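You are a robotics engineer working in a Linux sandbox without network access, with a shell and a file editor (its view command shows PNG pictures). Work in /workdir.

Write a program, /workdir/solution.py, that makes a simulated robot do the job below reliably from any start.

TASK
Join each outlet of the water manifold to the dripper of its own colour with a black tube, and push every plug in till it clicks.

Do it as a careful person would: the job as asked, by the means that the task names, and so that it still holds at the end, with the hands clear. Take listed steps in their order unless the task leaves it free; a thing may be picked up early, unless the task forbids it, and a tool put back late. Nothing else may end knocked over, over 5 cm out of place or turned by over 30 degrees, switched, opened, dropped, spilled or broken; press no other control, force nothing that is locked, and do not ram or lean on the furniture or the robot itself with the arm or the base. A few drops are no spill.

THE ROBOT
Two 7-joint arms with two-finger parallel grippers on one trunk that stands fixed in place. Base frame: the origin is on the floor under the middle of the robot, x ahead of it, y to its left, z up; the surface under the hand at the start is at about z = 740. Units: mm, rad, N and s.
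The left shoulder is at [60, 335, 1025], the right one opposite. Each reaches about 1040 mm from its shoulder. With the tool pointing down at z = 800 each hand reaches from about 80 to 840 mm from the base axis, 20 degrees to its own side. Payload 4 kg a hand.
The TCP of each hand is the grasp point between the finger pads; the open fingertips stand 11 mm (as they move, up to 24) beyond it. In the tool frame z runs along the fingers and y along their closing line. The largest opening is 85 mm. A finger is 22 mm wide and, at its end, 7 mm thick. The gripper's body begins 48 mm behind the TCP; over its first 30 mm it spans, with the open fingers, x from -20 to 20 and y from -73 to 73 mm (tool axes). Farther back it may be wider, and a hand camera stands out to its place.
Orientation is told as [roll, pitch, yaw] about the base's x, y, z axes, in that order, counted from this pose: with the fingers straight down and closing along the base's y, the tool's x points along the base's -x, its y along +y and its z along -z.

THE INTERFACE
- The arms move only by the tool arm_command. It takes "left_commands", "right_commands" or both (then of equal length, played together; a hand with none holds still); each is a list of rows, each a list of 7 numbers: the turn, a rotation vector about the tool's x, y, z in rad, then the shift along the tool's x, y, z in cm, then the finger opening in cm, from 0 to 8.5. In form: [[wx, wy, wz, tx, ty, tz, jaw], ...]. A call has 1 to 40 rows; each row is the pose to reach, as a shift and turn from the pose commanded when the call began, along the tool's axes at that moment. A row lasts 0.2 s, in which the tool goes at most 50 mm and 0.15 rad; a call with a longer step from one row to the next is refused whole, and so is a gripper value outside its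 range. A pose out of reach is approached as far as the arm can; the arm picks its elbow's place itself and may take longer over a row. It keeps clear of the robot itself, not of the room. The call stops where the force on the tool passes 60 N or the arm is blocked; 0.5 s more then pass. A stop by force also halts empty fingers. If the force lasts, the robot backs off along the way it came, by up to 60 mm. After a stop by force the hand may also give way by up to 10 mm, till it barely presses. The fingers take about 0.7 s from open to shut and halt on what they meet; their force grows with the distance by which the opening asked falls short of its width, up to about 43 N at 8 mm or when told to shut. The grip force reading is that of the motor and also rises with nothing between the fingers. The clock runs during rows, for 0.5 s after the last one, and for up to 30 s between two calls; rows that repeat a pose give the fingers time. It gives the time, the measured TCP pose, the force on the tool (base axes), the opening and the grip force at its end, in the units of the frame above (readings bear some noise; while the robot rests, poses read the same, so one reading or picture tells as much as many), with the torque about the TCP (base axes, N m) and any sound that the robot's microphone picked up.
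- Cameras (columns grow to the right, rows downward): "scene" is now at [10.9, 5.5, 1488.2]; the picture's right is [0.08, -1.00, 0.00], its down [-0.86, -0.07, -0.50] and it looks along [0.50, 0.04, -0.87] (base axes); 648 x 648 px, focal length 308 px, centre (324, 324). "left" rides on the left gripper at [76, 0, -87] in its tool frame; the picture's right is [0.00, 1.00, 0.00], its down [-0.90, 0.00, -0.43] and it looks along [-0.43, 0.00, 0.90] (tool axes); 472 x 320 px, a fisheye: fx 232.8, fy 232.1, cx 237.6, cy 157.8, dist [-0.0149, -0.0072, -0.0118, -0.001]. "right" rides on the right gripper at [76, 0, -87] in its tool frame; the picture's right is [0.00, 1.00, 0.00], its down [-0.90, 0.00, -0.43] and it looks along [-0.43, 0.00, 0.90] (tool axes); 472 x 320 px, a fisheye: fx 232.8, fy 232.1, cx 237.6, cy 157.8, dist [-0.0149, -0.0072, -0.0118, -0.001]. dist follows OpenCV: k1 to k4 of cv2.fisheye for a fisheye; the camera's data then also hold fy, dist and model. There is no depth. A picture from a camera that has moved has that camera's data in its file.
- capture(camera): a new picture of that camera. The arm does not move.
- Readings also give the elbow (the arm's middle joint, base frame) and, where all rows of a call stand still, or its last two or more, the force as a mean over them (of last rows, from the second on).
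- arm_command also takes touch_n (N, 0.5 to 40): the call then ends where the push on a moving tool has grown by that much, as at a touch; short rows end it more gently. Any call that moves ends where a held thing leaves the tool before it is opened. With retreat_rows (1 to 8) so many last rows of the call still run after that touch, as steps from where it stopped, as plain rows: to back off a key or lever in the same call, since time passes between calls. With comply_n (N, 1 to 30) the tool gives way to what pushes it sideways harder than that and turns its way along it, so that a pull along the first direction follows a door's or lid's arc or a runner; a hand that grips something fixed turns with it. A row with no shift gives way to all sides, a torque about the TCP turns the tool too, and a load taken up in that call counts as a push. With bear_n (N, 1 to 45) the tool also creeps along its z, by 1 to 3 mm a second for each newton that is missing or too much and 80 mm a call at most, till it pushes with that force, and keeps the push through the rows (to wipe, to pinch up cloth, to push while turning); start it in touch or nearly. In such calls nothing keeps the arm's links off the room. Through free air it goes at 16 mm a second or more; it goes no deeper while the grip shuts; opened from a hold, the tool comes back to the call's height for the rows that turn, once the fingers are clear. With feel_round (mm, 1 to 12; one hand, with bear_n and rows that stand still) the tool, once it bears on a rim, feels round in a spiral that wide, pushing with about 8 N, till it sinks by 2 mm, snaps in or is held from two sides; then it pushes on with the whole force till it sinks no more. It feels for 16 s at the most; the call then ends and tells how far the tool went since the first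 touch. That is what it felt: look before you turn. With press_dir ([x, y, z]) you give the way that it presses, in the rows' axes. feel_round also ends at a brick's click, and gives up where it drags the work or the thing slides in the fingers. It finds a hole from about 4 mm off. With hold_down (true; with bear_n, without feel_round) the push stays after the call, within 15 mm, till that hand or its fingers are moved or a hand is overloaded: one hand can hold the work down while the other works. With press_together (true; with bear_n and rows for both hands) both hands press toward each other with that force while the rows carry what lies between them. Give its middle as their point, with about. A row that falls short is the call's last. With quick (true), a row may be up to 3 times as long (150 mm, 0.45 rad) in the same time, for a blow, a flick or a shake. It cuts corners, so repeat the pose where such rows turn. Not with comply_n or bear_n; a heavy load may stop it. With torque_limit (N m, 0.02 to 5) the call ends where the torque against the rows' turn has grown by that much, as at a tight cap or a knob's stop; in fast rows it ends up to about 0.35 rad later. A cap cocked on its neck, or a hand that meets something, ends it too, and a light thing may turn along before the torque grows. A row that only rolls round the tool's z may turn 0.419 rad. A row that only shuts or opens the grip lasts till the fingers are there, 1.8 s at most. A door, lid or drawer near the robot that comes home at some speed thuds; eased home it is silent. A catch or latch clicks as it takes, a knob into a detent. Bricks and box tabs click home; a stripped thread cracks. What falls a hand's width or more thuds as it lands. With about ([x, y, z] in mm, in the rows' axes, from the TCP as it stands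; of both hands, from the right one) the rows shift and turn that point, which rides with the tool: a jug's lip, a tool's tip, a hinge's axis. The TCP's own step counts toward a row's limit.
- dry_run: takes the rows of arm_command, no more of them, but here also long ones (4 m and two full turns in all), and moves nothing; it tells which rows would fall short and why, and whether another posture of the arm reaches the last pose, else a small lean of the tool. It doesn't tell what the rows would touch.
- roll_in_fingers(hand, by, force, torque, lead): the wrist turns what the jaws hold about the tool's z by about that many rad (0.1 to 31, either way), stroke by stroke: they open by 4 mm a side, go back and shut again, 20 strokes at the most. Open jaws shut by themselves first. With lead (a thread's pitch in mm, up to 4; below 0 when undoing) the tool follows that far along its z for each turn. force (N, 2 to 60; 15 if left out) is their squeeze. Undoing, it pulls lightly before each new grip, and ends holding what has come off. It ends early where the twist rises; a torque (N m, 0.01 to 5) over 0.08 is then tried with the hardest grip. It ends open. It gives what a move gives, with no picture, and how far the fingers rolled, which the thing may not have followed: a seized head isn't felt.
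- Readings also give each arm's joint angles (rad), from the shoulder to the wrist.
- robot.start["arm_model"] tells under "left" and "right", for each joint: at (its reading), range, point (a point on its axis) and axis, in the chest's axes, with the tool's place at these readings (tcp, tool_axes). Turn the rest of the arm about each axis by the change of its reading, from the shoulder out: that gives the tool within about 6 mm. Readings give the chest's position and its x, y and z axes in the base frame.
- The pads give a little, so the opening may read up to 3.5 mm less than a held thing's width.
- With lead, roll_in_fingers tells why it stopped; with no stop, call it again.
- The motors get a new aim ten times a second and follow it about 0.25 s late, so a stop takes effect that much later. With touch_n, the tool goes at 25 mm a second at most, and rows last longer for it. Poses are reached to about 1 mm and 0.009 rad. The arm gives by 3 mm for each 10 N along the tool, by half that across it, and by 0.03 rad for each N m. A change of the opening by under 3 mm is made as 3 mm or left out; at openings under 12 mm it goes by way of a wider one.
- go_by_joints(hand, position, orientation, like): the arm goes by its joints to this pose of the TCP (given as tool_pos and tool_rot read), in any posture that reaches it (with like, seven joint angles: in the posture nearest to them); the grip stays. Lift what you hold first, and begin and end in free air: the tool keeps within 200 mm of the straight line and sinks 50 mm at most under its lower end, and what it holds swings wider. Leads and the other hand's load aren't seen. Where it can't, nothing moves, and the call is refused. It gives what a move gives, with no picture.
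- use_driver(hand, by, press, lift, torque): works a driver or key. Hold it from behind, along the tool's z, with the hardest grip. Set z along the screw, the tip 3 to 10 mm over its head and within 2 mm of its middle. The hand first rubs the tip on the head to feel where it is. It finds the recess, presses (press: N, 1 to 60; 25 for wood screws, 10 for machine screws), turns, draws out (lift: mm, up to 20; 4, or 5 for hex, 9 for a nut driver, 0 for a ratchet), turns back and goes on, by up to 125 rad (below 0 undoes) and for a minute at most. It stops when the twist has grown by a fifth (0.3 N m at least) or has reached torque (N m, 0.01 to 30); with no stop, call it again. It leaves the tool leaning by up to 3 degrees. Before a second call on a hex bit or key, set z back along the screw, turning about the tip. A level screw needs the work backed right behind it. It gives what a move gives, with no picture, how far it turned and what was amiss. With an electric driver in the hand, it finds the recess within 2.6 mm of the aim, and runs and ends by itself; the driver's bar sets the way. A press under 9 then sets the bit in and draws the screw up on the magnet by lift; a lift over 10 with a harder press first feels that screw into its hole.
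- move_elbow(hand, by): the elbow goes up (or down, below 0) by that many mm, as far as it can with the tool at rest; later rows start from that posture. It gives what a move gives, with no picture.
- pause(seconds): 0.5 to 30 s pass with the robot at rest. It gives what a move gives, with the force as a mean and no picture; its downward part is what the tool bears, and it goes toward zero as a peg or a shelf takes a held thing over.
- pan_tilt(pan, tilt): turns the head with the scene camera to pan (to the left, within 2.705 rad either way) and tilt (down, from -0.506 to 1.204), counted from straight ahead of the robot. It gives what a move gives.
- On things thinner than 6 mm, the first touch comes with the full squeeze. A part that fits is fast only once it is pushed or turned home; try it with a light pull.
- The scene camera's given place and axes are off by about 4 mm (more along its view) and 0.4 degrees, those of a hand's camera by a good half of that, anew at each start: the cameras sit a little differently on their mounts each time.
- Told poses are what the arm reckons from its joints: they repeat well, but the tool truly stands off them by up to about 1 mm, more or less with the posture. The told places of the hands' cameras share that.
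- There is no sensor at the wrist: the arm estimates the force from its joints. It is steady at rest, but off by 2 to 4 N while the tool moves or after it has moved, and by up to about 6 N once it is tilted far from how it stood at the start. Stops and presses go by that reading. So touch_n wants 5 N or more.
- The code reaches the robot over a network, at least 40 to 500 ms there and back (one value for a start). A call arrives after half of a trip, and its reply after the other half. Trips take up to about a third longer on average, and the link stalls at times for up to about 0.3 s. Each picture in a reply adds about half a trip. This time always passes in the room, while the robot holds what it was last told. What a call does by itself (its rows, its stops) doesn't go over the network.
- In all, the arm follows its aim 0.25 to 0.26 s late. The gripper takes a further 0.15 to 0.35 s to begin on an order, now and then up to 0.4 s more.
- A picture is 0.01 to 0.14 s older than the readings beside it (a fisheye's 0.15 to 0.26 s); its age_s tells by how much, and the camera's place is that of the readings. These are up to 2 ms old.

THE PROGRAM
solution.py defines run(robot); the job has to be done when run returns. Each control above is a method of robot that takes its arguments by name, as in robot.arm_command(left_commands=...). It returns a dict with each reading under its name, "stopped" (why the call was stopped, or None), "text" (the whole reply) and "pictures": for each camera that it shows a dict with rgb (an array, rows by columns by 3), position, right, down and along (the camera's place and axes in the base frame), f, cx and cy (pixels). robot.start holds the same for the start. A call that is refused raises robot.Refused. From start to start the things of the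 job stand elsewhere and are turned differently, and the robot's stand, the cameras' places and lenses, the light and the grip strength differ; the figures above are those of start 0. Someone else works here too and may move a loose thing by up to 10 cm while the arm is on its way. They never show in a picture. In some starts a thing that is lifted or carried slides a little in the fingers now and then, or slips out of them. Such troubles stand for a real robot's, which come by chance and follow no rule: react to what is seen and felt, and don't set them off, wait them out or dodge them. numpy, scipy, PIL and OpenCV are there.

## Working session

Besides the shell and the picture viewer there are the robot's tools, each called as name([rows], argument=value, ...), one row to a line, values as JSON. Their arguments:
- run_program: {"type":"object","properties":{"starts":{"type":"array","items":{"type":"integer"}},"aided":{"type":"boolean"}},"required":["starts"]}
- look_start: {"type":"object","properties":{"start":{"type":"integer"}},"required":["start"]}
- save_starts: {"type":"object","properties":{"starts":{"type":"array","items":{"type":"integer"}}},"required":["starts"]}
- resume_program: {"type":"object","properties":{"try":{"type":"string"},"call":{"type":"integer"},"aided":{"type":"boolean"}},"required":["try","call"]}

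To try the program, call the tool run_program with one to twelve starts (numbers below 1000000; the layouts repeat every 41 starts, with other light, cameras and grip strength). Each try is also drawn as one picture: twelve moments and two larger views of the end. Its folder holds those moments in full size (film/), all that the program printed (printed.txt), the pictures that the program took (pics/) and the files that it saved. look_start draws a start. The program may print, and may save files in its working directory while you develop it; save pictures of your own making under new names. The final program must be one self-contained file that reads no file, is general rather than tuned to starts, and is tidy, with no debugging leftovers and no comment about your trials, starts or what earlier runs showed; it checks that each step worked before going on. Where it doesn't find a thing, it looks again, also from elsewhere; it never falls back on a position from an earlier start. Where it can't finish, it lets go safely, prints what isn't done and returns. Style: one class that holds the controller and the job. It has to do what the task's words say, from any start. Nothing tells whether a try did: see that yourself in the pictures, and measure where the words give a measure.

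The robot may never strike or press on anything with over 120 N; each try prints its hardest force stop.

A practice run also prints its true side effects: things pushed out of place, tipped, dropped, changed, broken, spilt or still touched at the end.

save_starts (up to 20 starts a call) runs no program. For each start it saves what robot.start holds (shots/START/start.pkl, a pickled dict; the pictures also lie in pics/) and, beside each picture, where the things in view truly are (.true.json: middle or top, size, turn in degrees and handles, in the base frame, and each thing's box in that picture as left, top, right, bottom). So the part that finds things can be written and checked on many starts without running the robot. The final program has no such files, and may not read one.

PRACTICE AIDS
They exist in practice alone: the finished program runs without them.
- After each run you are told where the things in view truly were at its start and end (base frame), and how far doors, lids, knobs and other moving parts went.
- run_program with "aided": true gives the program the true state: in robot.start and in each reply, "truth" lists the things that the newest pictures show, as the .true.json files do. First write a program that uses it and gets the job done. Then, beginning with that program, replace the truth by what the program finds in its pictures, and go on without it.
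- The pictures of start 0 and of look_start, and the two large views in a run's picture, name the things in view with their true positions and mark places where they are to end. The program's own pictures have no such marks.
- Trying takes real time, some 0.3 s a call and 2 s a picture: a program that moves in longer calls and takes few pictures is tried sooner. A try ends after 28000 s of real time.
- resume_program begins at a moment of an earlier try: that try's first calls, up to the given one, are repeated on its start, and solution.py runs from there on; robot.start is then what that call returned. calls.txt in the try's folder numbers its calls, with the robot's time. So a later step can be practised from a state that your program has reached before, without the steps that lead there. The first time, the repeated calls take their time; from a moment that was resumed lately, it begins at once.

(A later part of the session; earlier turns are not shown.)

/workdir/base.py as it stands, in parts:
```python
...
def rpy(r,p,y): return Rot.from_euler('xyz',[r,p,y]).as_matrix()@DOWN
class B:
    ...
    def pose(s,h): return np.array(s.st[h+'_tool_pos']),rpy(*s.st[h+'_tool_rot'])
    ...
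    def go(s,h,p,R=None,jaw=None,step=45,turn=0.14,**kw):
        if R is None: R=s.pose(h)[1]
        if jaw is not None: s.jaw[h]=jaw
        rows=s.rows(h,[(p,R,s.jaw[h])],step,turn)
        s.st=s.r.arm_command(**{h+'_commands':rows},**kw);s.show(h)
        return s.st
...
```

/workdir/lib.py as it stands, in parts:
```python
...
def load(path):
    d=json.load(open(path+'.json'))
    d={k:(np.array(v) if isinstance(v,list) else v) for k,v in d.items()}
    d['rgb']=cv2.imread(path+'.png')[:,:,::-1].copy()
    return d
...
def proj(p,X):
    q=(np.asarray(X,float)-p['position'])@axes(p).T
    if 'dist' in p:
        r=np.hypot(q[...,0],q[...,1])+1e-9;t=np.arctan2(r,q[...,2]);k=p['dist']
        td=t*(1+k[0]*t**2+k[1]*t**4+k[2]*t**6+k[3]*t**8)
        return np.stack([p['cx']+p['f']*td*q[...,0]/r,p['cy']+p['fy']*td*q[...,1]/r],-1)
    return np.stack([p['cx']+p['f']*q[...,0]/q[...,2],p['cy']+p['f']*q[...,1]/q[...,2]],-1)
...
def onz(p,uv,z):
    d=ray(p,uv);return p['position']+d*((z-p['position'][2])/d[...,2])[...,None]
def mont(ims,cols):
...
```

View /workdir/v/a.png

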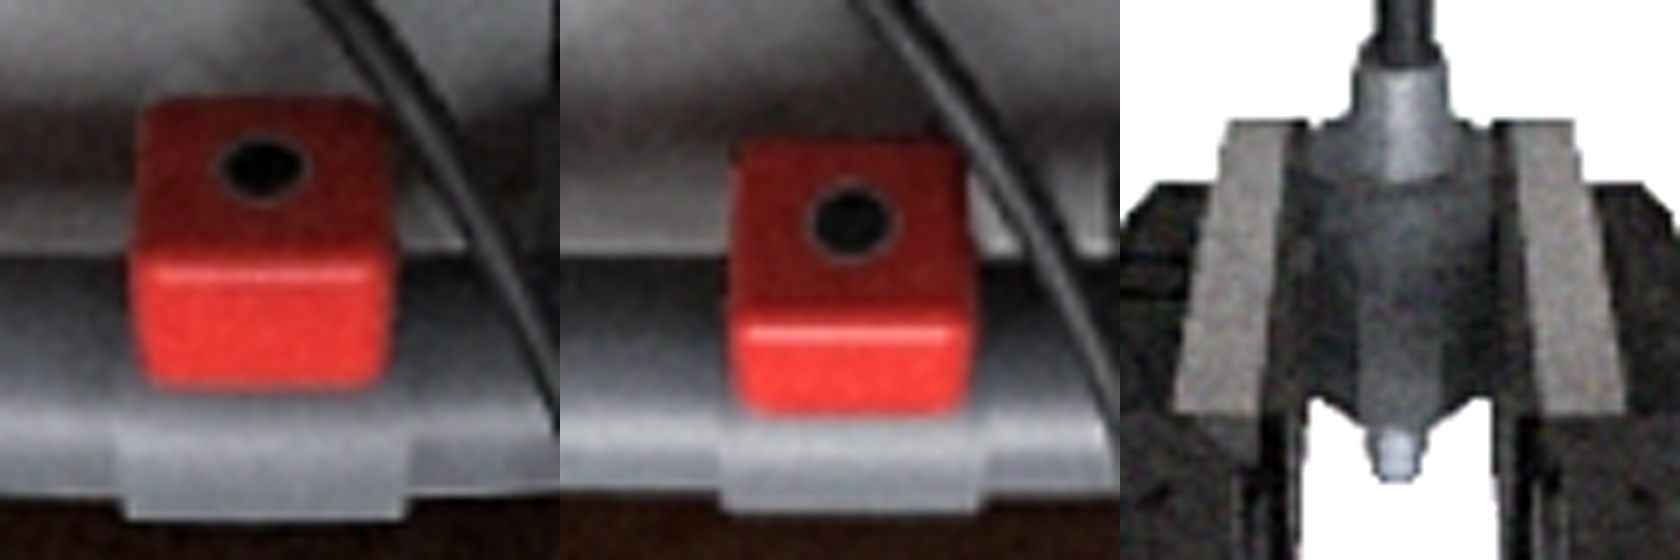

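```bash
cd /workdir; cat base.py > solution.py; cat >> solution.py <<'E'
def run(robot):
    b=B(robot);b.jaw['left']=0
    b.go('right',[430,-120,900],rpy(0,0,0));b.go('right',[430,-120,900],rpy(0.6,0,0.5));
    def look(): robot.capture(camera='scene');robot.capture(camera='left')
    b.go('left',[400,230,900],rpy(0,0,1.5));look()
    b.go('left',[480,186,880],rpy(0,0,0));look()
    b.go('left',[520,186,793],rpy(0,0,0));b.go('left',[520,186,793],rpy(0,0,0));look()
    b.go('left',[532,186,793],rpy(0,0,0),step=3);look()
    for x in (535,538,541,544,547,550,553):
        r=b.go('left',[x,186,793],rpy(0,0,0),step=1);print([l for l in r['text'].split('\n') if 'sound' in l or 'click' in l])
        if 'click' in r['text'] or r['left_wrist_force'][0]<-40: break
    print(r['text']);look()
    p,R=b.pose('left')
    b.go('left',p,R,jaw=3);look()
    b.go('left',p+[-20,0,120],R);look()
E
```

```text
(no output)
```

resume_program(try="004_start0", call=20)

```text
start 0: the program ran to its end; ended at 54 s after 30 calls; force stops 1, the hardest at 82 N; side effects: none; picture: runs/005_start0/film.png
truly, at the start (base frame, mm): drip tube middle [572.0, 233.0, 743.0]; tube plug middle [489.0, 284.0, 747.0], turned -114.0 degrees; tube plug middle [472.0, 246.0, 747.0], turned -114.0 degrees; drip tube middle [452.0, 159.0, 743.0]; tube plug middle [357.0, 204.0, 747.0], turned -104.0 degrees; tube plug middle [347.0, 163.0, 747.0], turned -104.0 degrees; drip tube middle [557.0, 89.0, 774.0]; tube plug middle [464.0, 65.0, 747.0], turned -68.0 degrees; tube plug middle [479.0, 27.0, 747.0], turned -68.0 degrees; drip tube middle [501.0, -2.0, 743.0]; tube plug middle [399.0, -28.0, 747.0], turned -64.0 degrees; tube plug middle [417.0, -65.0, 747.0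], turned -64.0 degrees; drip tube middle [540.0, -223.0, 743.0]; tube plug middle [450.0, -168.0, 747.0], turned -110.0 degrees; tube plug middle [436.0, -207.0, 747.0], turned -110.0 degrees; drip tube middle [455.0, -240.0, 750.0]
truly, at the end (base frame, mm): drip tube middle [572.0, 233.0, 743.0]; tube plug middle [489.0, 284.0, 747.0], turned -114.0 degrees; tube plug middle [472.0, 246.0, 747.0], turned -114.0 degrees; drip tube middle [366.0, 187.0, 755.0]; tube plug middle [545.0, 185.0, 774.0], turned 91.0 degrees; tube plug middle [230.0, 226.0, 664.0], turned -122.0 degrees; drip tube middle [557.0, 89.0, 774.0]; tube plug middle [464.0, 65.0, 747.0], turned -68.0 degrees; tube plug middle [479.0, 27.0, 747.0], turned -68.0 degrees; drip tube middle [501.0, -2.0, 743.0]; tube plug middle [399.0, -28.0, 747.0], turned -64.0 degrees; tube plug middle [417.0, -65.0, 747.0], turned -64.0 degrees; drip tube middle [540.0, -223.0, 743.0]; tube plug middle [450.0, -168.0, 747.0], turned -110.0 degrees; tube plug middle [436.0, -207.0, 747.0], turned -110.0 degrees; drip tube middle [455.0, -240.0, 750.0]
09] op 14.8 42.8 J [0.113, 0.763, -0.284, 1.665, 0.284, 0.756, 2.611] None []
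left t 37.4 [533.9, 185.7, 792.2] [0.009, -0.004, -0.002] F [-2.4, -0.2, -1.6] M [-0.12, 0.26, 0.1] op 14.8 42.6 J [0.126, 0.768, -0.278, 1.656, 0.293, 0.759, 2.601] None []
[]
left t 39.1 [534.8, 185.9, 791.8] [0.002, 0.009, -0.003] F [-6.5, -0.3, -3.3] M [-0.18, 0.3, 0.04] op 14.8 42.8 J [0.122, 0.773, -0.274, 1.642, 0.272, 0.773, 2.627] None []
[]
left t 41.1 [538.2, 185.8, 791.5] [-0.004, 0.014, 0.002] F [-10.0, 0.2, -3.8] M [-0.33, 0.48, 0.04] op 14.8 42.7 J [0.113, 0.782, -0.279, 1.627, 0.267, 0.784, 2.632] None []
[]
left t 43.0 [539.5, 185.7, 791.3] [-0.001, 0.009, -0.009] F [-16.2, 0.2, -3.9] M [-0.38, 0.45, 0.01] op 14.8 42.6 J [0.115, 0.782, -0.279, 1.627, 0.274, 0.778, 2.635] None []
[]
left t 45.2 [543.5, 185.6, 791.1] [0.0, 0.005, 0.002] F [-23.4, -0.7, -7.2] M [-0.27, 0.33, 0.04] op 14.8 43.3 J [0.117, 0.789, -0.276, 1.613, 0.274, 0.785, 2.628] None []
[]
left t 47.2 [543.6, 185.6, 791.2] [0.002, 0.01, 0.002] F [-31.3, -1.1, -7.5] M [-0.27, 0.47, 0.03] op 14.8 43.1 J [0.117, 0.792, -0.278, 1.606, 0.274, 0.796, 2.628] None []
[]
left t 49.9 [543.9, 185.6, 791.4] [0.005, 0.024, 0.0] F [-36.8, -5.4, -9.7] M [-0.3, 0.4, 0.12] op 14.8 42.8 J [0.115, 0.799, -0.283, 1.587, 0.272, 0.82, 2.634] None []
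[]
time: 49.9
left_tool_pos: [543.9, 185.6, 791.4]
left_tool_rot: [0.005, 0.024, 0.0]
left_wrist_force: [-36.8, -5.4, -9.7]
left_moment: [-0.3, 0.4, 0.12]
left_opening: 14.8
left_finger_force: 42.8
left_joint angles: [0.115, 0.799, -0.283, 1.587, 0.272, 0.82, 2.634]
left_elbow: [359.0, 301.0, 1318.9]
right_tool_pos: [429.5, -121.1, 901.2]
right_tool_rot: [0.602, -0.004, 0.497]
right_wrist_force: [-0.9, 0.1, 0.2]
right_moment: [0.2, 0.13, -0.09]
right_opening: 85.3
right_finger_force: 0.1
right_joint angles: [-0.578, 1.054, -1.337, 1.735, 0.476, 1.04, 2.861]
right_elbow: [358.0, -536.0, 1237.9]
left joints allow a turn about the tool's z of: [1.047, -6.283]
chest position: [-0.6, -0.0, 1024.8]
chest axes: [[1.0, 0.0, 0.0007], [0.0, 1.0, 0.0001], [-0.0007, -0.0001, 1.0]]
head pan, tilt: [0.082, 1.049]
stops so far: 1, the hardest at 82 N
left t 51.5 [544.1, 178.2, 790.8] [-0.002, 0.022, 0.005] F [-39.2, -11.7, -9.9] M [-0.27, 0.65, 0.56] op 28.8 0.2 J [0.124, 0.803, -0.284, 1.585, 0.267, 0.815, 2.623] None []
left t 54.0 [545.5, 195.2, 921.1] [0.004, -0.044, 0.003] F [2.9, -1.9, -0.4] M [0.32, 0.36, 0.15] op 30.2 0.1 J [0.075, 0.571, -0.321, 1.532, 0.222, 1.031, 2.681] None []
```

```bash
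cd /workdir; head -8 runs/005_start0/printed.txt | cut -c1-220; python - <<'E'
from lib import *
import glob
f=sorted(glob.glob('runs/005_start0/pics/*scene.png'));print(f)
ims=[cv2.resize(cv2.imread(x)[170:420,190:440],None,fx=1.9,fy=1.9,interpolation=cv2.INTER_CUBIC) for x in f[-7:]]
f=sorted(glob.glob('runs/005_start0/pics/*left.png'))
im2=[cv2.imread(x) for x in f[-7:]]
cv2.imwrite('v/a.png',np.vstack([mont([ims[i][:,:472] for i in (0,1,2,6)],4),mont([im2[i] for i in (0,1,2,6)],4)]))
E
```

```text
right t 23.3 [429.6, -119.5, 899.8] [0.0, -0.002, 0.0] F [0.7, -1.2, -2.4] M [0.28, 0.2, 0.06] op 85.3 0.0 J [-0.07, 0.613, -0.892, 1.784, 0.557, 1.018, 2.103] None []
right t 25.3 [430.4, -120.9, 901.0] [0.604, -0.003, 0.499] F [-0.3, -0.3, -0.3] M [0.31, 0.22, -0.06] op 85.3 0.0 J [-0.578, 1.056, -1.339, 1.735, 0.476, 1.042, 2.862] None []
left t 27.9 [400.8, 229.9, 899.9] [0.003, -0.004, 1.504] F [0.1, -1.0, -3.5] M [0.02, 0.05, 0.01] op 14.8 43.0 J [0.29, 0.311, 0.009, 2.019, 0.0, 0.817, 1.356] None []
left t 31.2 [479.9, 186.5, 878.7] [-0.002, 0.002, 0.002] F [-0.3, -0.7, -2.3] M [0.08, 0.03, 0.12] op 14.8 42.9 J [0.103, 0.536, -0.325, 1.759, 0.209, 0.88, 2.621] None []
left t 32.9 [519.2, 184.8, 793.5] [-0.002, 0.002, 0.0] F [1.8, 0.0, -1.2] M [-0.16, 0.39, 0.07] op 14.8 42.4 J [0.122, 0.745, -0.283, 1.705, 0.283, 0.731, 2.597] None []
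left t 33.7 [520.7, 186.5, 793.4] [-0.002, 0.0, 0.0] F [1.8, 0.0, -1.6] M [-0.21, 0.33, 0.09] op 14.8 42.6 J [0.119, 0.745, -0.283, 1.703, 0.283, 0.733, 2.601] None []
left t 35.6 [531.5, 186.4, 792.8] [-0.002, 0.002, 0.0] F [1.2, -0.3, -1.1] M [-0.17, 0.23, 0.09] op 14.8 42.8 J [0.113, 0.763, -0.284, 1.665, 0.284, 0.756, 2.611] None []
left t 37.4 [533.9, 185.7, 792.2] [0.009, -0.004, -0.002] F [-2.4, -0.2, -1.6] M [-0.12, 0.26, 0.1] op 14.8 42.6 J [0.126, 0.768, -0.278, 1.656, 0.293, 0.759, 2.601] None []
['runs/005_start0/pics/029_scene.png', 'runs/005_start0/pics/032_scene.png', 'runs/005_start0/pics/036_scene.png', 'runs/005_start0/pics/039_scene.png', 'runs/005_start0/pics/050_scene.png', 'runs/005_start0/pics/053_scene.png', 'runs/005_start0/pics/056_scene.png']
```

View /workdir/v/a.png

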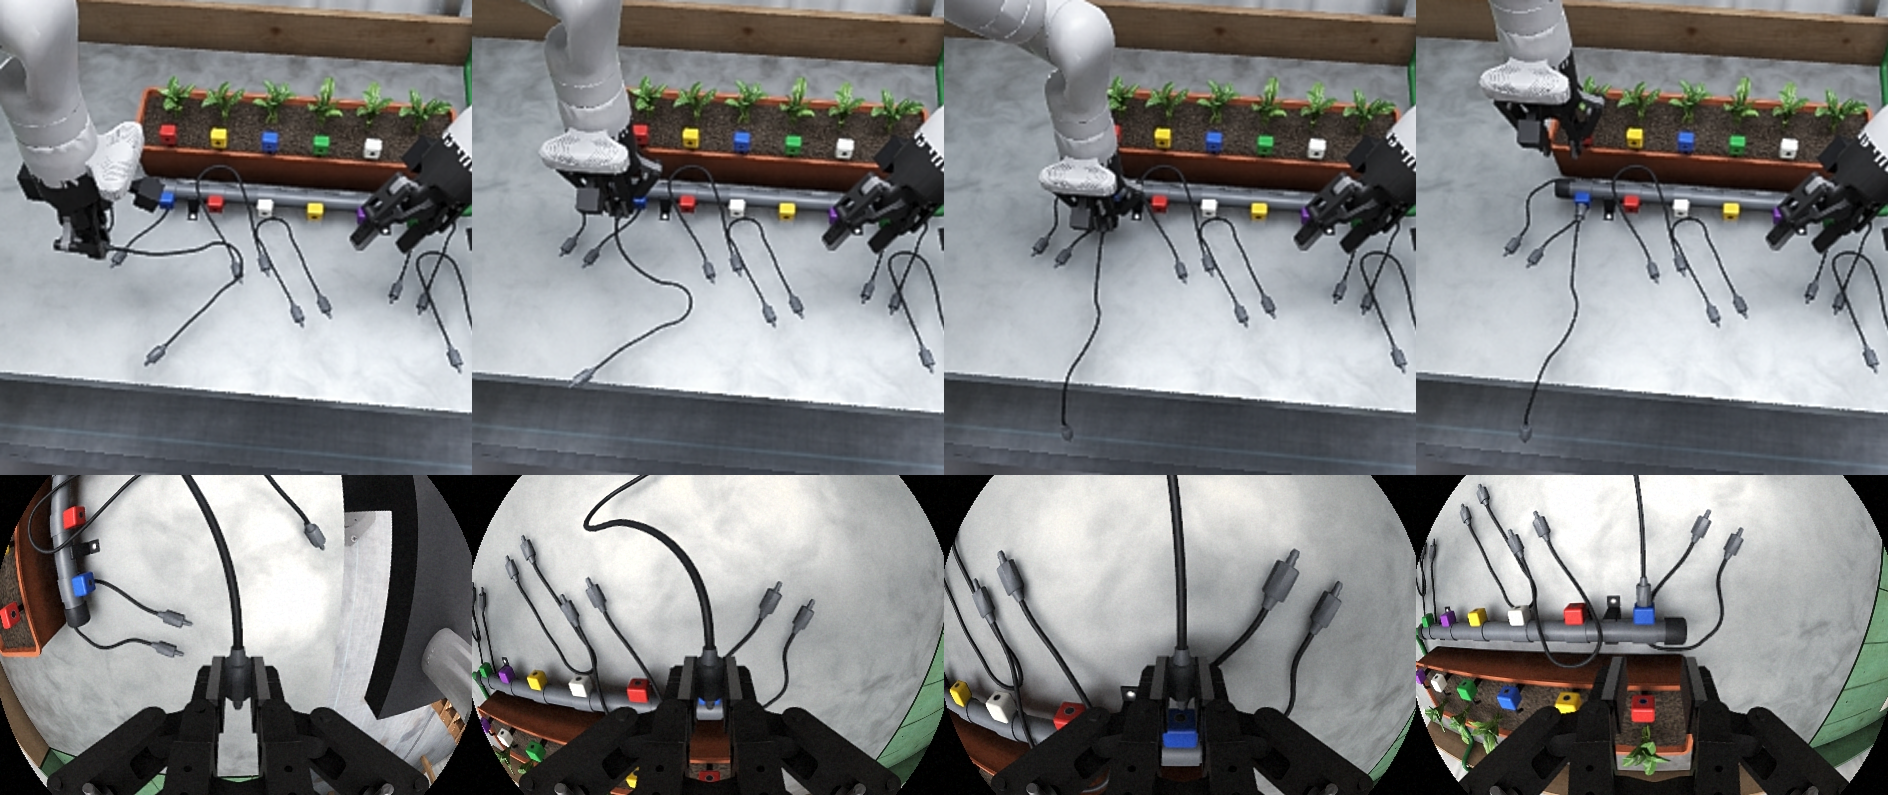

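View /workdir/runs/005_start0/film.png

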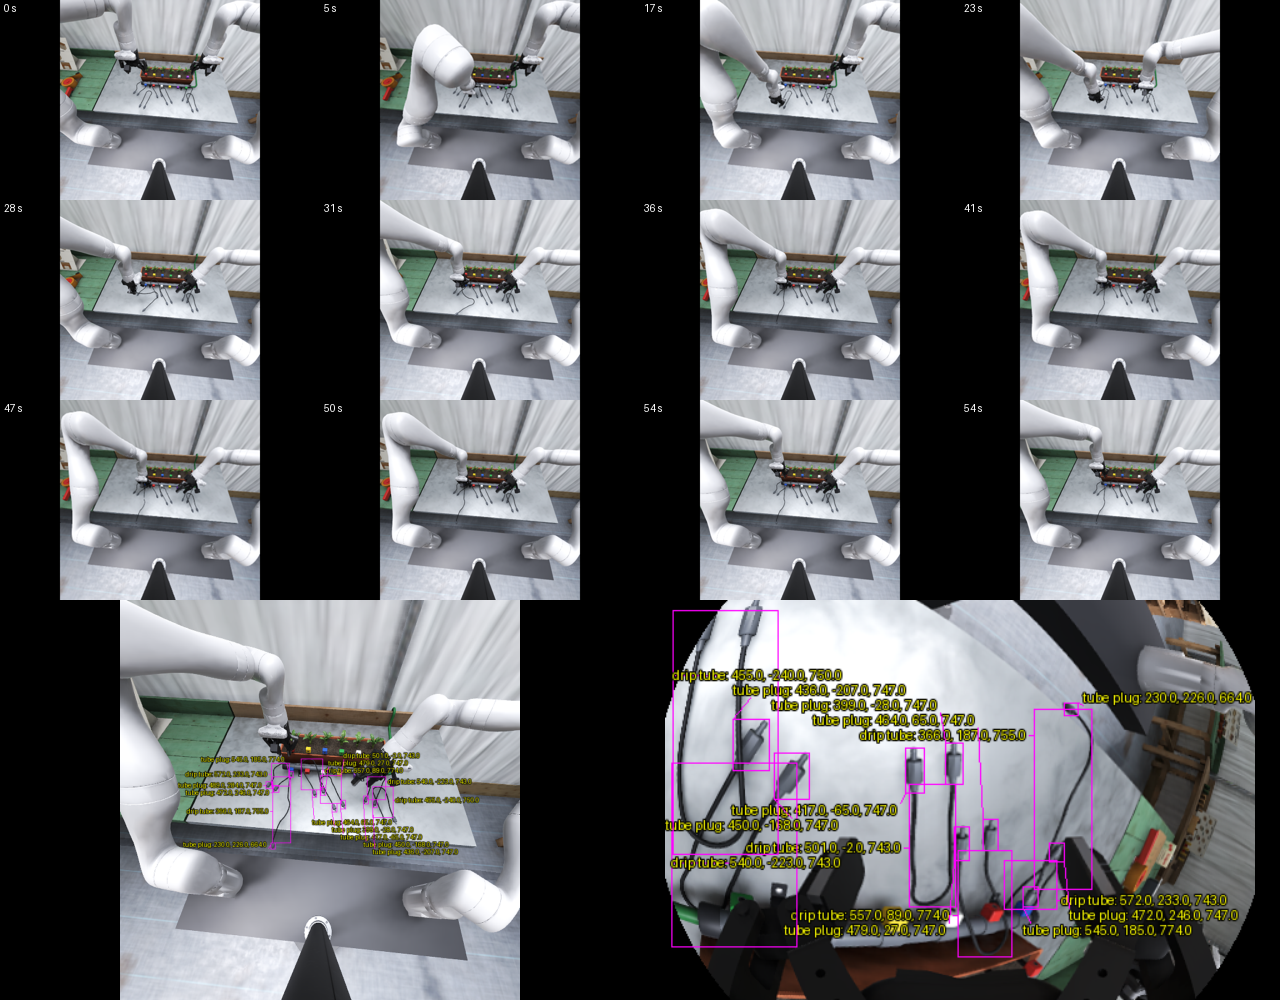

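```bash
cd /workdir; cat > t_fix.py <<'E'
from lib import *
from scipy.optimize import least_squares
from scipy import ndimage as ndi
def blobs(p):
    rgb=p['rgb'].astype(np.float32);hsv=cv2.cvtColor(p['rgb'],cv2.COLOR_RGB2HSV_FULL).astype(float)
    h=hsv[...,0]*360/256;s=hsv[...,1]/255;v=hsv[...,2]
    out=[]
    for n,(h0,dh,s0) in dict(red=(358,9,.55),yellow=(50,12,.55),blue=(220,18,.55),green=(135,20,.5),purple=(278,20,.45)).items():
        m=(np.abs((h-h0+180)%360-180)<dh)&(s>s0)&(v>50)
        k,lab,st,c=cv2.connectedComponentsWithStats(m.astype(np.uint8))
        for i in range(1,k):
            if 15<st[i,4]<220 and max(st[i,2:4])<18: out.append((n,c[i]))
    return out
O=dict(blue=2.5,red=1.5,white=.5,yellow=-.5,purple=-1.5,green=-2.5);D=dict(red=2.5,yellow=1.5,blue=.5,green=-.5,white=-1.5,purple=-2.5)
res={}
for s in range(29):
    p=pickle.load(open(f'shots/{s}/start.pkl','rb'))['pictures']['scene'];b=blobs(p)
    def model(x):
        c,sn=np.cos(x[2]),np.sin(x[2]);M=[];N=[]
        for T,dx,z in((O,8,777),(D,8+x[4],848)):
            for n,k in T.items():
                M.append([x[0]+c*dx-sn*k*x[3],x[1]+sn*dx+c*k*x[3],z]);N.append(n)
        return np.array(M),N
    best=None
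    for n1,u1 in b:
        for n2,u2 in b:
            if O[n1]>O[n2]:
                a1,a2=onz(p,u1,777),onz(p,u2,777);d=(a1-a2)/(O[n1]-O[n2])
                if abs(np.linalg.norm(d)-76)>10: continue
                yaw=np.arctan2(-d[0],d[1]);c=a1-d*O[n1];x=[c[0]-8,c[1],yaw,np.linalg.norm(d),70]
                M,N=model(x);U=proj(p,M);pr=[(i,u) for i in range(12) for n,u in b if n==N[i] and np.linalg.norm(U[i]-u)<6]
                if best is None or len(pr)>len(best[1]): best=(x,pr)
    x,pr=best;r=least_squares(lambda x:np.concatenate([proj(p,model(x)[0][i])-u for i,u in pr]),x,loss='soft_l1',f_scale=.5)
    P=[]
    for t in json.load(open(f'shots/{s}/pics/000_scene.true.json'))['things']:
        if t['name']=='tube plug':
            d=np.array(t['centre'][:2])-r.x[:2];c,sn=np.cos(r.x[2]),np.sin(r.x[2]);P.append([c*d[0]+sn*d[1],-sn*d[0]+c*d[1]])
    P=np.array(P);res[s]=r.x.tolist()
    print(s,len(pr),r.x,round(np.abs(r.fun).max(),1),P.min(0).round(),P.max(0).round())
json.dump(res,open('fix.json','w'))
E
python t_fix.py
```

```text
0 10 [562.91  -1.14  -0.01  75.97  68.56] 0.3 [-218. -207.] [-77. 284.]
1 10 [657.37  -3.27   0.    75.62  69.29] 1.5 [-225. -146.] [-104.  291.]
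2 9 [601.78  94.62  -0.    75.97  69.26] 0.4 [-183. -188.] [-76. 291.]
3 10 [654.84  42.01   0.    75.42  68.1 ] 2.2 [-219. -168.] [-79. 309.]
4 10 [554.28 -54.42   0.    76.16  70.28] 0.4 [-227. -119.] [-78. 344.]
5 10 [ 554.12 -108.34    0.01   75.93   68.49] 0.3 [-207. -144.] [-93. 344.]
6 10 [506.73 -97.88  -0.01  76.28  69.51] 0.5 [-215. -191.] [-112.  345.]
7 10 [651.45  46.55   0.    75.49  67.08] 0.4 [-227. -141.] [-119.  323.]
8 10 [556.29 -95.61   0.01  76.1   69.71] 0.4 [-219. -169.] [-106.  258.]
9 9 [ 627.95 -103.84   -0.     76.94   69.8 ] 0.9 [-233. -250.] [-100.  313.]
10 9 [606.94  50.37  -0.    75.24  67.03] 0.5 [-220. -169.] [-91. 316.]
11 10 [621.62  39.61  -0.    76.67  69.95] 0.4 [-246. -176.] [-105.  260.]
12 11 [548.05  -1.94  -0.    76.06  68.57] 2.3 [-207. -170.] [-102.  278.]
13 9 [654.54  51.49  -0.    76.1   70.38] 0.6 [-208. -149.] [-94. 282.]
14 9 [656.6   94.62  -0.    75.79  70.11] 0.6 [-199. -205.] [-78. 357.]
15 8 [603.4   90.84   0.01  75.84  68.26] 0.8 [-210. -191.] [-84. 287.]
16 7 [666.05   2.8   -0.    76.34  70.07] 1.8 [-232. -171.] [-127.  267.]
17 9 [608.2  -48.37  -0.01  75.53  67.78] 2.5 [-215. -154.] [-92. 337.]
18 8 [657.25 -52.07  -0.    75.72  67.92] 1.3 [-185. -173.] [-81. 324.]
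19 10 [557.49  -2.9   -0.01  75.93  69.43] 0.4 [-204. -173.] [-104.  240.]
20 10 [563.59 -59.91  -0.01  76.5   69.77] 0.4 [-235. -175.] [-103.  291.]
21 8 [557.65  -2.26  -0.01  75.75  67.59] 0.6 [-233. -113.] [-128.  259.]
22 10 [657.32  45.36  -0.01  76.71  68.46] 1.5 [-215. -176.] [-113.  251.]
23 10 [509.37   1.55  -0.    76.07  69.48] 0.5 [-188. -150.] [-70. 341.]
24 10 [496.57  52.22   0.    74.91  67.9 ] 0.4 [-203. -150.] [-98. 312.]
25 5 [657.67 -51.32  -0.    76.36  66.52] 0.7 [-185. -215.] [-73. 346.]
26 10 [653.68   1.36  -0.01  75.07  66.93] 0.8 [-230. -161.] [-65. 311.]
27 10 [608.94 -57.1    0.01  76.98  71.83] 0.5 [-229. -131.] [-114.  332.]
28 10 [555.05  94.64  -0.    75.51  69.11] 0.5 [-229.  -72.] [-122.  283.]
```

```bash
cd /workdir; cat > base.py <<'E'
import numpy as np, cv2, pickle
from scipy.spatial.transform import Rotation as Rot
np.set_printoptions(suppress=True,precision=2,linewidth=200)
DOWN=np.diag([-1.,1.,-1.])
def rpy(r,p,y): return Rot.from_euler('xyz',[r,p,y]).as_matrix()@DOWN
class B:
    def __init__(s,robot):
        s.r=robot;s.st=robot.start;s.jaw={};s.cmd={}
        for h in ('left','right'):
            s.jaw[h]=0 if s.st[h+'_finger_force']>15 else min(8.5,s.st[h+'_opening']/10)
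            s.cmd[h]=s.pose(h)
    def pose(s,h): return np.array(s.st[h+'_tool_pos']),rpy(*s.st[h+'_tool_rot'])
    def move(s,goals,step=45,turn=0.14,hold=0,quiet=False,**kw):
        n=1;W={}
        for h,(q,Q) in goals.items():
            p,R=s.cmd[h];W[h]=Rot.from_matrix(R.T@Q).as_rotvec()
            n=max(n,int(np.ceil(max(np.linalg.norm(q-p)/step,np.linalg.norm(W[h])/turn))))
        a={}
        for h,(q,Q) in goals.items():
            p,R=s.cmd[h]
            a[h+'_commands']=[[float(x) for x in (*(W[h]*min(k,n)/n),*(R.T@(q-p)*min(k,n)/n/10),s.jaw[h])] for k in range(1,n+1+hold)]
        s.st=s.r.arm_command(**a,**kw)
        for h,(q,Q) in goals.items():
            s.cmd[h]=s.pose(h) if s.st['stopped'] or 'bear_n' in kw else (np.array(q,float),Q)
            if not quiet: s.show(h)
        return s.st
    def go(s,h,p=None,R=None,jaw=None,**kw):
        if R is None: R=s.cmd[h][1]
        if p is None: p=s.cmd[h][0]
        if jaw is not None: s.jaw[h]=jaw
        return s.move({h:(np.array(p,float),R)},**kw)
    def show(s,h):
        t=s.st
        std=('time','left','right','chest','head','stops so','stopped')
        ex={k:v for k,v in t.items() if not k.startswith(std) and k not in('text','pictures')}
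        print(h[0],t['time'],t[h+'_tool_pos'],t[h+'_tool_rot'],'F',t[h+'_wrist_force'],'op',t[h+'_opening'],t['stopped'] or '',ex or '')
E
cat base.py > solution.py; cat >> solution.py <<'E'
def run(robot):
    b=B(robot)
    def look(): robot.capture(camera='scene');robot.capture(camera='right')
    b.go('left',[357,204,870],rpy(0,0,1.6),jaw=0)
    y=np.pi-0.244;d=np.array([np.cos(y),np.sin(y),0])
    b.go('left',[357,260,780],rpy(0,0,y))
    b.go('left',[357,260,755],step=2,touch_n=5)
    for k in range(3): b.go('left',b.cmd['left'][0]-[0,0,.5],hold=2)
    b.go('left',[357,260,790])
    p=np.array([357,204,790])-5*d
    b.go('left',p,jaw=3);p[2]=766;b.go('left',p,step=8);b.go('left',jaw=0)
    b.go('left',p+[0,0,120]);look()
    b.go('left',p+[30,0,240],rpy(0,0,2.4));look()
    b.go('left',p+[0,0,380],rpy(0,0,1.57));look()
    b.go('right',[355,-20,880],rpy(0,0,-1.57),jaw=3);look()
    b.go('left',[355,180,1140]);look()
    b.go('left',[355,200,1050]);look()
    b.go('left',[355,290,960]);look()
    b.go('left',[355,380,870]);look()
    b.go('left',[355,430,830]);look()
    b.go('left',[355,460,830]);look()
E
```

```text
(no output)
```

run_program(starts=[0])

```text
start 0: the program ran to its end; ended at 35 s after 40 calls; force stops 0; side effects: drip tube a is still touched; picture: runs/006_start0/film.png
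truly, at the start (base frame, mm): drip tube middle [572.0, 233.0, 743.0]; tube plug middle [489.0, 284.0, 747.0], turned -114.0 degrees; tube plug middle [472.0, 246.0, 747.0], turned -114.0 degrees; drip tube middle [452.0, 159.0, 743.0]; tube plug middle [357.0, 204.0, 747.0], turned -104.0 degrees; tube plug middle [347.0, 163.0, 747.0], turned -104.0 degrees; drip tube middle [557.0, 89.0, 774.0]; tube plug middle [464.0, 65.0, 747.0], turned -68.0 degrees; tube plug middle [479.0, 27.0, 747.0], turned -68.0 degrees; drip tube middle [501.0, -2.0, 743.0]; tube plug middle [399.0, -28.0, 747.0], turned -64.0 degrees; tube plug middle [417.0, -65.0, 747.0], turned -64.0 degrees; drip tube middle [540.0, -223.0, 743.0]; tube plug middle [450.0, -168.0, 747.0], turned -110.0 degrees; tube plug middle [436.0, -207.0, 747.0], turned -110.0 degrees; drip tube middle [455.0, -240.0, 750.0]
truly, at the end (base frame, mm): drip tube middle [572.0, 233.0, 743.0]; tube plug middle [489.0, 284.0, 747.0], turned -114.0 degrees; tube plug middle [472.0, 246.0, 747.0], turned -114.0 degrees; drip tube middle [371.0, 307.0, 766.0]; tube plug middle [354.0, 466.0, 812.0], turned 180.0 degrees; tube plug middle [310.0, 153.0, 748.0], turned -23.0 degrees; drip tube middle [557.0, 89.0, 774.0]; tube plug middle [464.0, 65.0, 747.0], turned -68.0 degrees; tube plug middle [479.0, 27.0, 747.0], turned -68.0 degrees; drip tube middle [501.0, -2.0, 743.0]; tube plug middle [399.0, -28.0, 747.0], turned -64.0 degrees; tube plug middle [417.0, -65.0, 747.0], turned -64.0 degrees; drip tube middle [540.0, -223.0, 743.0]; tube plug middle [450.0, -168.0, 747.0], turned -110.0 degrees; tube plug middle [436.0, -207.0, 747.0], turned -110.0 degrees; drip tube middle [455.0, -240.0, 750.0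]
l 3.0 [356.5, 204.4, 870.3] [0.002, -0.002, 1.606] F [1.6, -0.4, -0.4] op 0.0  
l 5.7 [357.3, 259.8, 779.6] [0.002, 0.002, 2.899] F [0.6, -1.2, -0.4] op 0.0  
l 8.4 [357.8, 259.0, 764.0] [0.002, 0.002, 2.895] F [0.6, -0.2, -0.5] op 0.0 stopped in row 10 (left hand): the force on the tool changed by as much as was asked; the commanded pose now lies on the row's line, as far along as the tool got 
l 9.6 [357.7, 259.0, 764.0] [0.002, 0.002, 2.895] F [0.5, -0.3, -1.0] op 0.0  
l 10.9 [357.8, 259.4, 764.0] [0.002, 0.004, 2.895] F [0.3, -1.9, 1.6] op 0.0  
l 12.1 [357.8, 259.4, 764.0] [0.002, 0.002, 2.895] F [-0.1, -0.5, 4.3] op 0.0  
l 12.9 [355.6, 260.8, 789.9] [0.002, 0.005, 2.896] F [1.1, -0.5, -2.4] op 0.0  
l 14.0 [361.4, 203.3, 789.9] [-0.002, 0.001, 2.896] F [-0.3, -0.3, -1.9] op 29.9  
l 15.2 [361.2, 203.4, 765.7] [0.002, 0.002, 2.896] F [-0.3, -0.7, -0.4] op 29.9  
l 16.7 [361.2, 203.4, 765.9] [0.002, 0.004, 2.896] F [-0.3, -0.5, -0.1] op 14.8  
l 18.1 [361.3, 203.7, 885.8] [0.0, 0.002, 2.896] F [-0.7, 1.4, -2.2] op 14.8  
l 19.9 [391.2, 203.3, 1006.5] [-0.002, -0.005, 2.398] F [1.0, 0.2, -2.2] op 14.8  
l 22.3 [361.5, 203.0, 1146.2] [-0.002, 0.0, 1.571] F [0.1, 0.6, -3.0] op 14.8  
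r 25.8 [354.7, -19.6, 880.1] [-0.002, -0.003, -1.567] F [0.4, -0.7, -1.0] op 29.5  
l 27.1 [354.7, 179.7, 1140.1] [-0.002, 0.0, 1.571] F [0.2, 2.2, -2.0] op 14.8  
l 28.7 [354.4, 200.7, 1050.0] [-0.004, 0.002, 1.573] F [0.3, -0.1, -2.5] op 14.8  
l 30.5 [353.9, 291.2, 960.2] [-0.002, 0.0, 1.574] F [1.1, -0.2, 0.8] op 14.8  
l 32.1 [353.8, 380.7, 870.3] [0.0, -0.002, 1.573] F [0.9, -0.8, -0.8] op 14.8  
l 33.6 [353.9, 430.5, 829.7] [0.0, 0.0, 1.573] F [0.4, -0.3, -0.6] op 14.8  
l 34.9 [353.6, 461.0, 830.6] [0.002, -0.002, 1.573] F [1.6, -1.4, -1.8] op 14.8
```

```bash
cd /workdir; python - <<'E'
from lib import *
import glob
f=sorted(glob.glob('runs/006_start0/pics/*scene.png'))[1:]
ims=[cv2.resize(cv2.imread(x)[200:420,140:400],None,fx=1.4,fy=1.4,interpolation=cv2.INTER_CUBIC) for x in f]
f=sorted(glob.glob('runs/006_start0/pics/*right.png'))[1:]
im2=[cv2.resize(cv2.imread(x),(ims[0].shape[1],247),interpolation=cv2.INTER_AREA) for x in f]
cv2.imwrite('v/a.png',np.vstack([mont(ims,5),mont(im2[5:],5)]))
E
```

```text
(no output)
```

View /workdir/v/a.png

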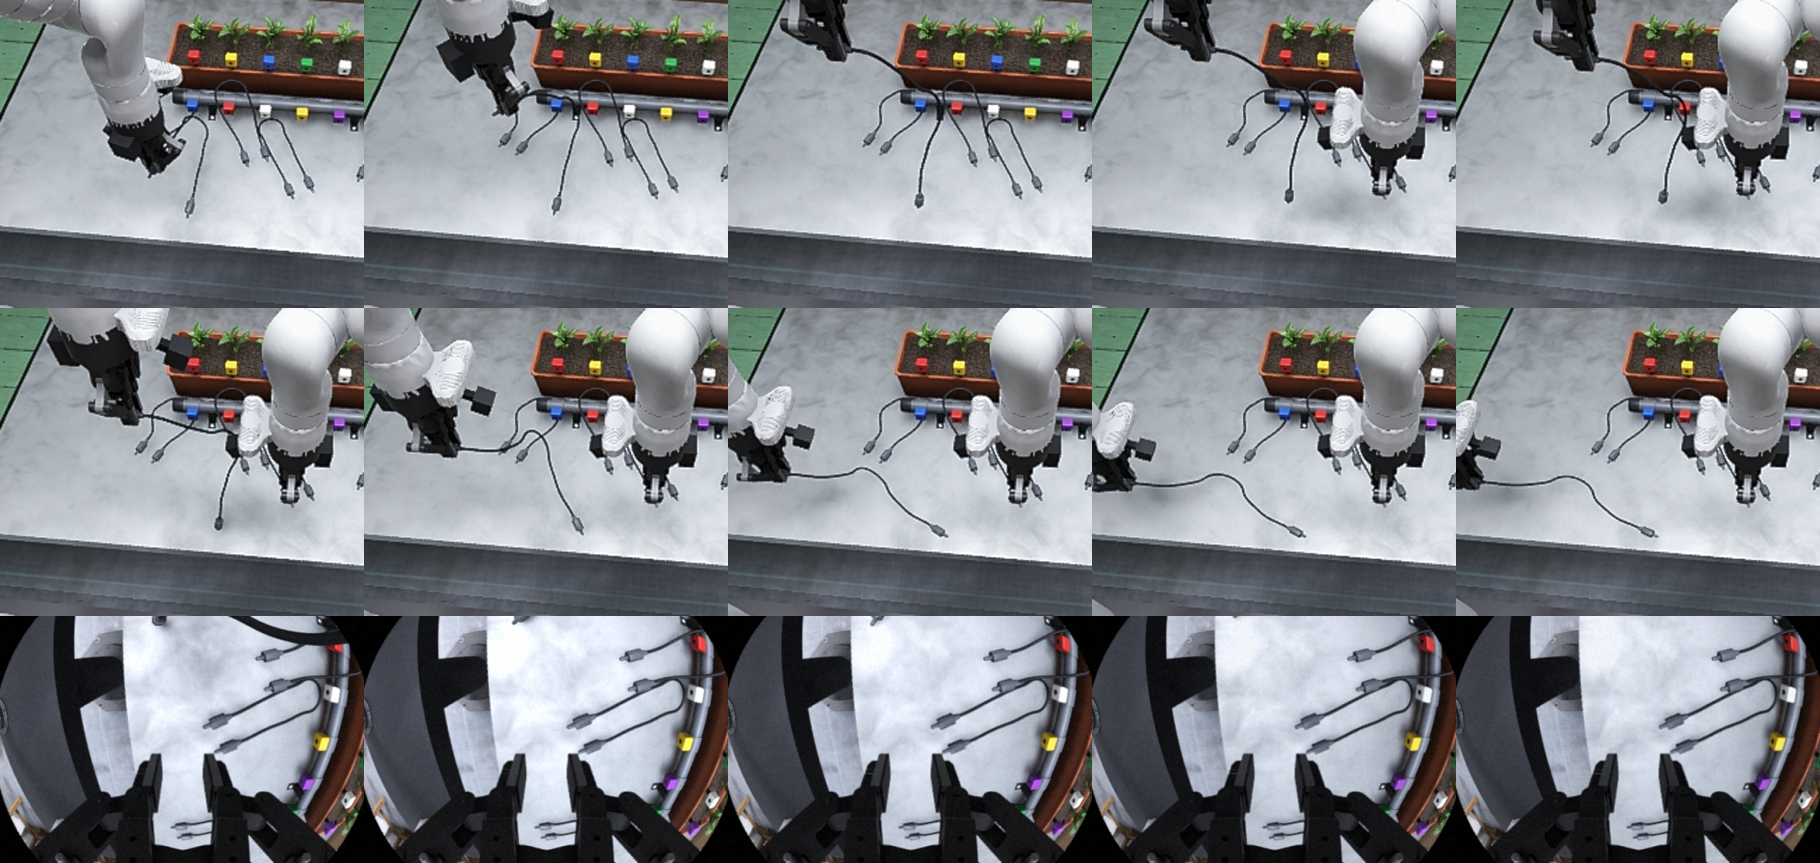

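```bash
cd /workdir; cat base.py > solution.py; cat >> solution.py <<'E'
def run(robot):
    b=B(robot)
    y=np.radians(-113);d=np.array([np.cos(y),np.sin(y),0])
    p=np.array([310,153,830])-5*d
    b.go('right',p,rpy(0,0,y));robot.capture(camera='right')
    p[2]=780;b.go('right',p);p[2]=766;b.go('right',p,step=8);b.go('right',jaw=0)
    b.move({'left':(np.array([353,440,900.]),b.cmd['left'][1]),'right':(np.array([310,160,900.]),b.cmd['right'][1])})
    def tcp(tip,R): return np.array(tip)-R@np.array([-25.5,0,19])
    RL=rpy(-0.3,0,0);RR=rpy(0.4,0,-0.3)
    b.move({'left':(tcp([535,185,870],RL),RL),'right':(tcp([535,-25,870],RR),RR)})
    print(b.st['left_joint angles'],b.st['right_joint angles'])
    robot.capture(camera='scene')
    b.go('left',tcp([545,185,775],RL));robot.capture(camera='scene');robot.capture(camera='left')
E
```

```text
(no output)
```

resume_program(try="006_start0", call=38)

```text
start 0: the program ran to its end; ended at 48 s after 11 calls; force stops 0; side effects: drip tube a is still touched; drip tube b is still touched; picture: runs/007_start0/film.png
truly, at the start (base frame, mm): drip tube middle [572.0, 233.0, 743.0]; tube plug middle [489.0, 284.0, 747.0], turned -114.0 degrees; tube plug middle [472.0, 246.0, 747.0], turned -114.0 degrees; drip tube middle [452.0, 159.0, 743.0]; tube plug middle [357.0, 204.0, 747.0], turned -104.0 degrees; tube plug middle [347.0, 163.0, 747.0], turned -104.0 degrees; drip tube middle [557.0, 89.0, 774.0]; tube plug middle [464.0, 65.0, 747.0], turned -68.0 degrees; tube plug middle [479.0, 27.0, 747.0], turned -68.0 degrees; drip tube middle [501.0, -2.0, 743.0]; tube plug middle [399.0, -28.0, 747.0], turned -64.0 degrees; tube plug middle [417.0, -65.0, 747.0], turned -64.0 degrees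; drip tube middle [540.0, -223.0, 743.0]; tube plug middle [450.0, -168.0, 747.0], turned -110.0 degrees; tube plug middle [436.0, -207.0, 747.0], turned -110.0 degrees; drip tube middle [455.0, -240.0, 750.0]
truly, at the end (base frame, mm): drip tube middle [572.0, 233.0, 743.0]; tube plug middle [489.0, 284.0, 747.0], turned -114.0 degrees; tube plug middle [472.0, 246.0, 747.0], turned -114.0 degrees; drip tube middle [450.0, 81.0, 794.0]; tube plug middle [525.0, 184.0, 775.0], turned 90.0 degrees; tube plug middle [504.0, -16.0, 870.0], turned 73.0 degrees; drip tube middle [557.0, 89.0, 774.0]; tube plug middle [464.0, 65.0, 747.0], turned -68.0 degrees; tube plug middle [479.0, 27.0, 747.0], turned -68.0 degrees; drip tube middle [501.0, -2.0, 743.0]; tube plug middle [399.0, -28.0, 747.0], turned -64.0 degrees; tube plug middle [417.0, -65.0, 747.0], turned -64.0 degrees; drip tube middle [540.0, -223.0, 743.0]; tube plug middle [450.0, -168.0, 747.0], turned -110.0 degrees; tube plug middle [436.0, -207.0, 747.0], turned -110.0 degrees; drip tube middle [455.0, -240.0, 750.0]
r 36.7 [313.3, 158.3, 829.9] [0.0, 0.002, -1.98] F [-0.9, -0.5, 0.8] op 29.5  
r 38.0 [313.4, 157.8, 779.6] [0.0, -0.002, -1.979] F [0.1, -1.3, -1.8] op 29.5  
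r 39.0 [313.8, 157.8, 765.3] [0.0, 0.0, -1.979] F [-0.6, -0.9, 0.7] op 29.5  
r 40.5 [313.8, 157.9, 765.7] [0.0, 0.0, -1.979] F [-0.5, -0.8, 0.9] op 14.8  
l 41.7 [352.8, 439.6, 899.5] [0.0, -0.003, 1.573] F [1.8, 1.5, -4.2] op 14.8  
r 41.7 [311.7, 159.8, 900.5] [0.0, -0.002, -1.979] F [-0.5, -0.3, -1.5] op 14.8  
l 45.7 [509.3, 190.4, 888.5] [-0.302, -0.004, 0.002] F [0.6, -0.9, -1.3] op 14.8  
r 45.7 [507.9, -24.4, 887.5] [0.401, 0.0, -0.305] F [-1.2, -2.8, -0.7] op 14.8  
[-0.187, 0.574, -0.431, 1.74, -0.094, 0.815, 3.028] [-0.155, 0.78, -0.969, 1.733, 0.614, 0.646, 1.84]
l 47.2 [519.9, 189.6, 792.5] [-0.304, 0.0, 0.0] F [0.6, -0.8, -1.0] op 14.8
```

```bash
cd /workdir; tail -3 runs/007_start0/calls.txt; cat base.py > solution.py; cat >> solution.py <<'E'
def run(robot):
    b=B(robot)
    def tcp(tip,R): return np.array(tip)-R@np.array([-25.5,0,19])
    RL=rpy(-0.3,0,0)
    for x in (552,556,559,561,563,565,567,569,571,573):
        r=b.go('left',tcp([x,185,775],RL),RL,step=1.5)
        if 'click' in r['text'] or r['left_wrist_force'][0]<-45: break
    print(r['text'][-300:]);robot.capture(camera='left')
    for x in (567,565,563,561,559,557,555,550):
        r=b.go('left',tcp([x,185,775],RL),RL,step=1.5)
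    robot.capture(camera='left')
E
```

```text
47 47.2 s arm_command
48 47.3 s capture
49 47.5 s capture
```

resume_program(try="007_start0", call=49)

```text
start 0: the program ran to its end; ended at 69 s after 20 calls; force stops 0; side effects: drip tube a is still touched; drip tube b is still touched; picture: runs/008_start0/film.png
truly, at the start (base frame, mm): drip tube middle [572.0, 233.0, 743.0]; tube plug middle [489.0, 284.0, 747.0], turned -114.0 degrees; tube plug middle [472.0, 246.0, 747.0], turned -114.0 degrees; drip tube middle [452.0, 159.0, 743.0]; tube plug middle [357.0, 204.0, 747.0], turned -104.0 degrees; tube plug middle [347.0, 163.0, 747.0], turned -104.0 degrees; drip tube middle [557.0, 89.0, 774.0]; tube plug middle [464.0, 65.0, 747.0], turned -68.0 degrees; tube plug middle [479.0, 27.0, 747.0], turned -68.0 degrees; drip tube middle [501.0, -2.0, 743.0]; tube plug middle [399.0, -28.0, 747.0], turned -64.0 degrees; tube plug middle [417.0, -65.0, 747.0], turned -64.0 degrees; drip tube middle [540.0, -223.0, 743.0]; tube plug middle [450.0, -168.0, 747.0], turned -110.0 degrees; tube plug middle [436.0, -207.0, 747.0], turned -110.0 degrees; drip tube middle [455.0, -240.0, 750.0]
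truly, at the end (base frame, mm): drip tube middle [572.0, 233.0, 743.0]; tube plug middle [489.0, 284.0, 747.0], turned -114.0 degrees; tube plug middle [472.0, 246.0, 747.0], turned -114.0 degrees; drip tube middle [452.0, 82.0, 795.0]; tube plug middle [530.0, 185.0, 776.0], turned 90.0 degrees; tube plug middle [504.0, -16.0, 870.0], turned 73.0 degrees; drip tube middle [557.0, 89.0, 774.0]; tube plug middle [464.0, 65.0, 747.0], turned -68.0 degrees; tube plug middle [479.0, 27.0, 747.0], turned -68.0 degrees; drip tube middle [501.0, -2.0, 743.0]; tube plug middle [399.0, -28.0, 747.0], turned -64.0 degrees; tube plug middle [417.0, -65.0, 747.0], turned -64.0 degrees; drip tube middle [540.0, -223.0, 743.0]; tube plug middle [450.0, -168.0, 747.0], turned -110.0 degrees; tube plug middle [436.0, -207.0, 747.0], turned -110.0 degrees; drip tube middle [455.0, -240.0, 750.0]
l 49.2 [527.0, 190.6, 793.6] [-0.302, 0.0, 0.0] F [0.4, 0.1, -2.1] op 14.8  
l 50.5 [530.0, 190.9, 793.5] [-0.302, 0.002, 0.0] F [-1.0, 0.8, -1.5] op 14.8  
l 51.5 [531.3, 191.0, 792.7] [-0.302, 0.005, -0.002] F [-3.2, 0.6, -1.2] op 14.8  
l 52.6 [531.9, 191.0, 792.3] [-0.302, 0.009, -0.004] F [-5.1, 0.4, -1.6] op 14.8  
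l 53.6 [533.5, 190.9, 791.9] [-0.302, 0.011, -0.004] F [-6.1, 0.4, -1.5] op 14.8  
l 54.6 [534.1, 190.8, 792.0] [-0.3, 0.013, -0.005] F [-8.6, 0.5, -0.4] op 14.8  
l 55.7 [534.7, 191.0, 792.1] [-0.3, 0.016, -0.007] F [-10.8, 0.9, 0.2] op 14.8  
l 56.7 [535.5, 190.9, 792.1] [-0.3, 0.018, -0.007] F [-13.7, 2.3, 1.4] op 14.8  
l 57.8 [535.9, 190.9, 792.1] [-0.298, 0.019, -0.007] F [-15.2, 2.6, 1.8] op 14.8  
l 58.8 [537.4, 191.1, 792.1] [-0.298, 0.021, -0.007] F [-15.8, 2.5, 1.6] op 14.8  
int angles: [-0.155, 0.78, -0.969, 1.731, 0.614, 0.646, 1.84]
right_elbow: [346.9, -383.0, 1327.9]
left joints allow a turn about the tool's z of: [0.873, -6.283]
chest position: [-0.4, 0.0, 1024.8]
chest axes: [[1.0, 0.0, 0.0004], [0.0, 1.0, 0.0], [-0.0004, 0.0, 1.0]]
head pan, tilt: [0.082, 1.049]
l 60.5 [537.7, 191.1, 791.9] [-0.3, 0.01, -0.003] F [-5.3, 0.1, -3.8] op 14.8  
l 61.5 [537.7, 191.1, 791.8] [-0.3, 0.007, -0.002] F [-2.5, -0.1, -5.0] op 14.8  
l 62.6 [537.6, 191.0, 791.8] [-0.3, 0.005, 0.0] F [0.4, 0.1, -7.6] op 14.8  
l 63.6 [537.5, 191.0, 791.7] [-0.3, 0.002, 0.001] F [4.2, 0.2, -9.2] op 14.8  
l 64.6 [537.4, 191.0, 791.6] [-0.302, -0.003, 0.002] F [8.2, -1.4, -10.8] op 14.8  
l 65.7 [537.7, 190.8, 791.6] [-0.302, -0.007, 0.004] F [11.6, -1.7, -11.8] op 14.8  
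l 66.7 [537.6, 190.7, 791.6] [-0.302, -0.01, 0.005] F [14.4, -1.9, -12.9] op 14.8  
l 68.9 [524.5, 190.5, 793.5] [-0.302, 0.0, 0.0] F [1.5, -0.1, -1.4] op 14.8
```

```bash
cd /workdir; cat base.py > solution.py; cat >> solution.py <<'E'
def run(robot):
    b=B(robot)
    def tcp(tip,R): return np.array(tip)-R@np.array([-25.5,0,19])
    RL=rpy(-0.3,0,0)
    for x in (552,565,570,573,575,577,579,581,583,585,587,589,591):
        r=b.go('left',tcp([x,185,775],RL),RL,step=2)
        if 'click' in r['text'] or r['left_wrist_force'][0]<-45: break
    print(r['text'][-300:]);robot.capture(camera='left')
    for x in (567,560,555,550,545,540,535):
        r=b.go('left',tcp([x,185,775],RL),RL,step=2)
    robot.capture(camera='left')
E
```

```text
(no output)
```

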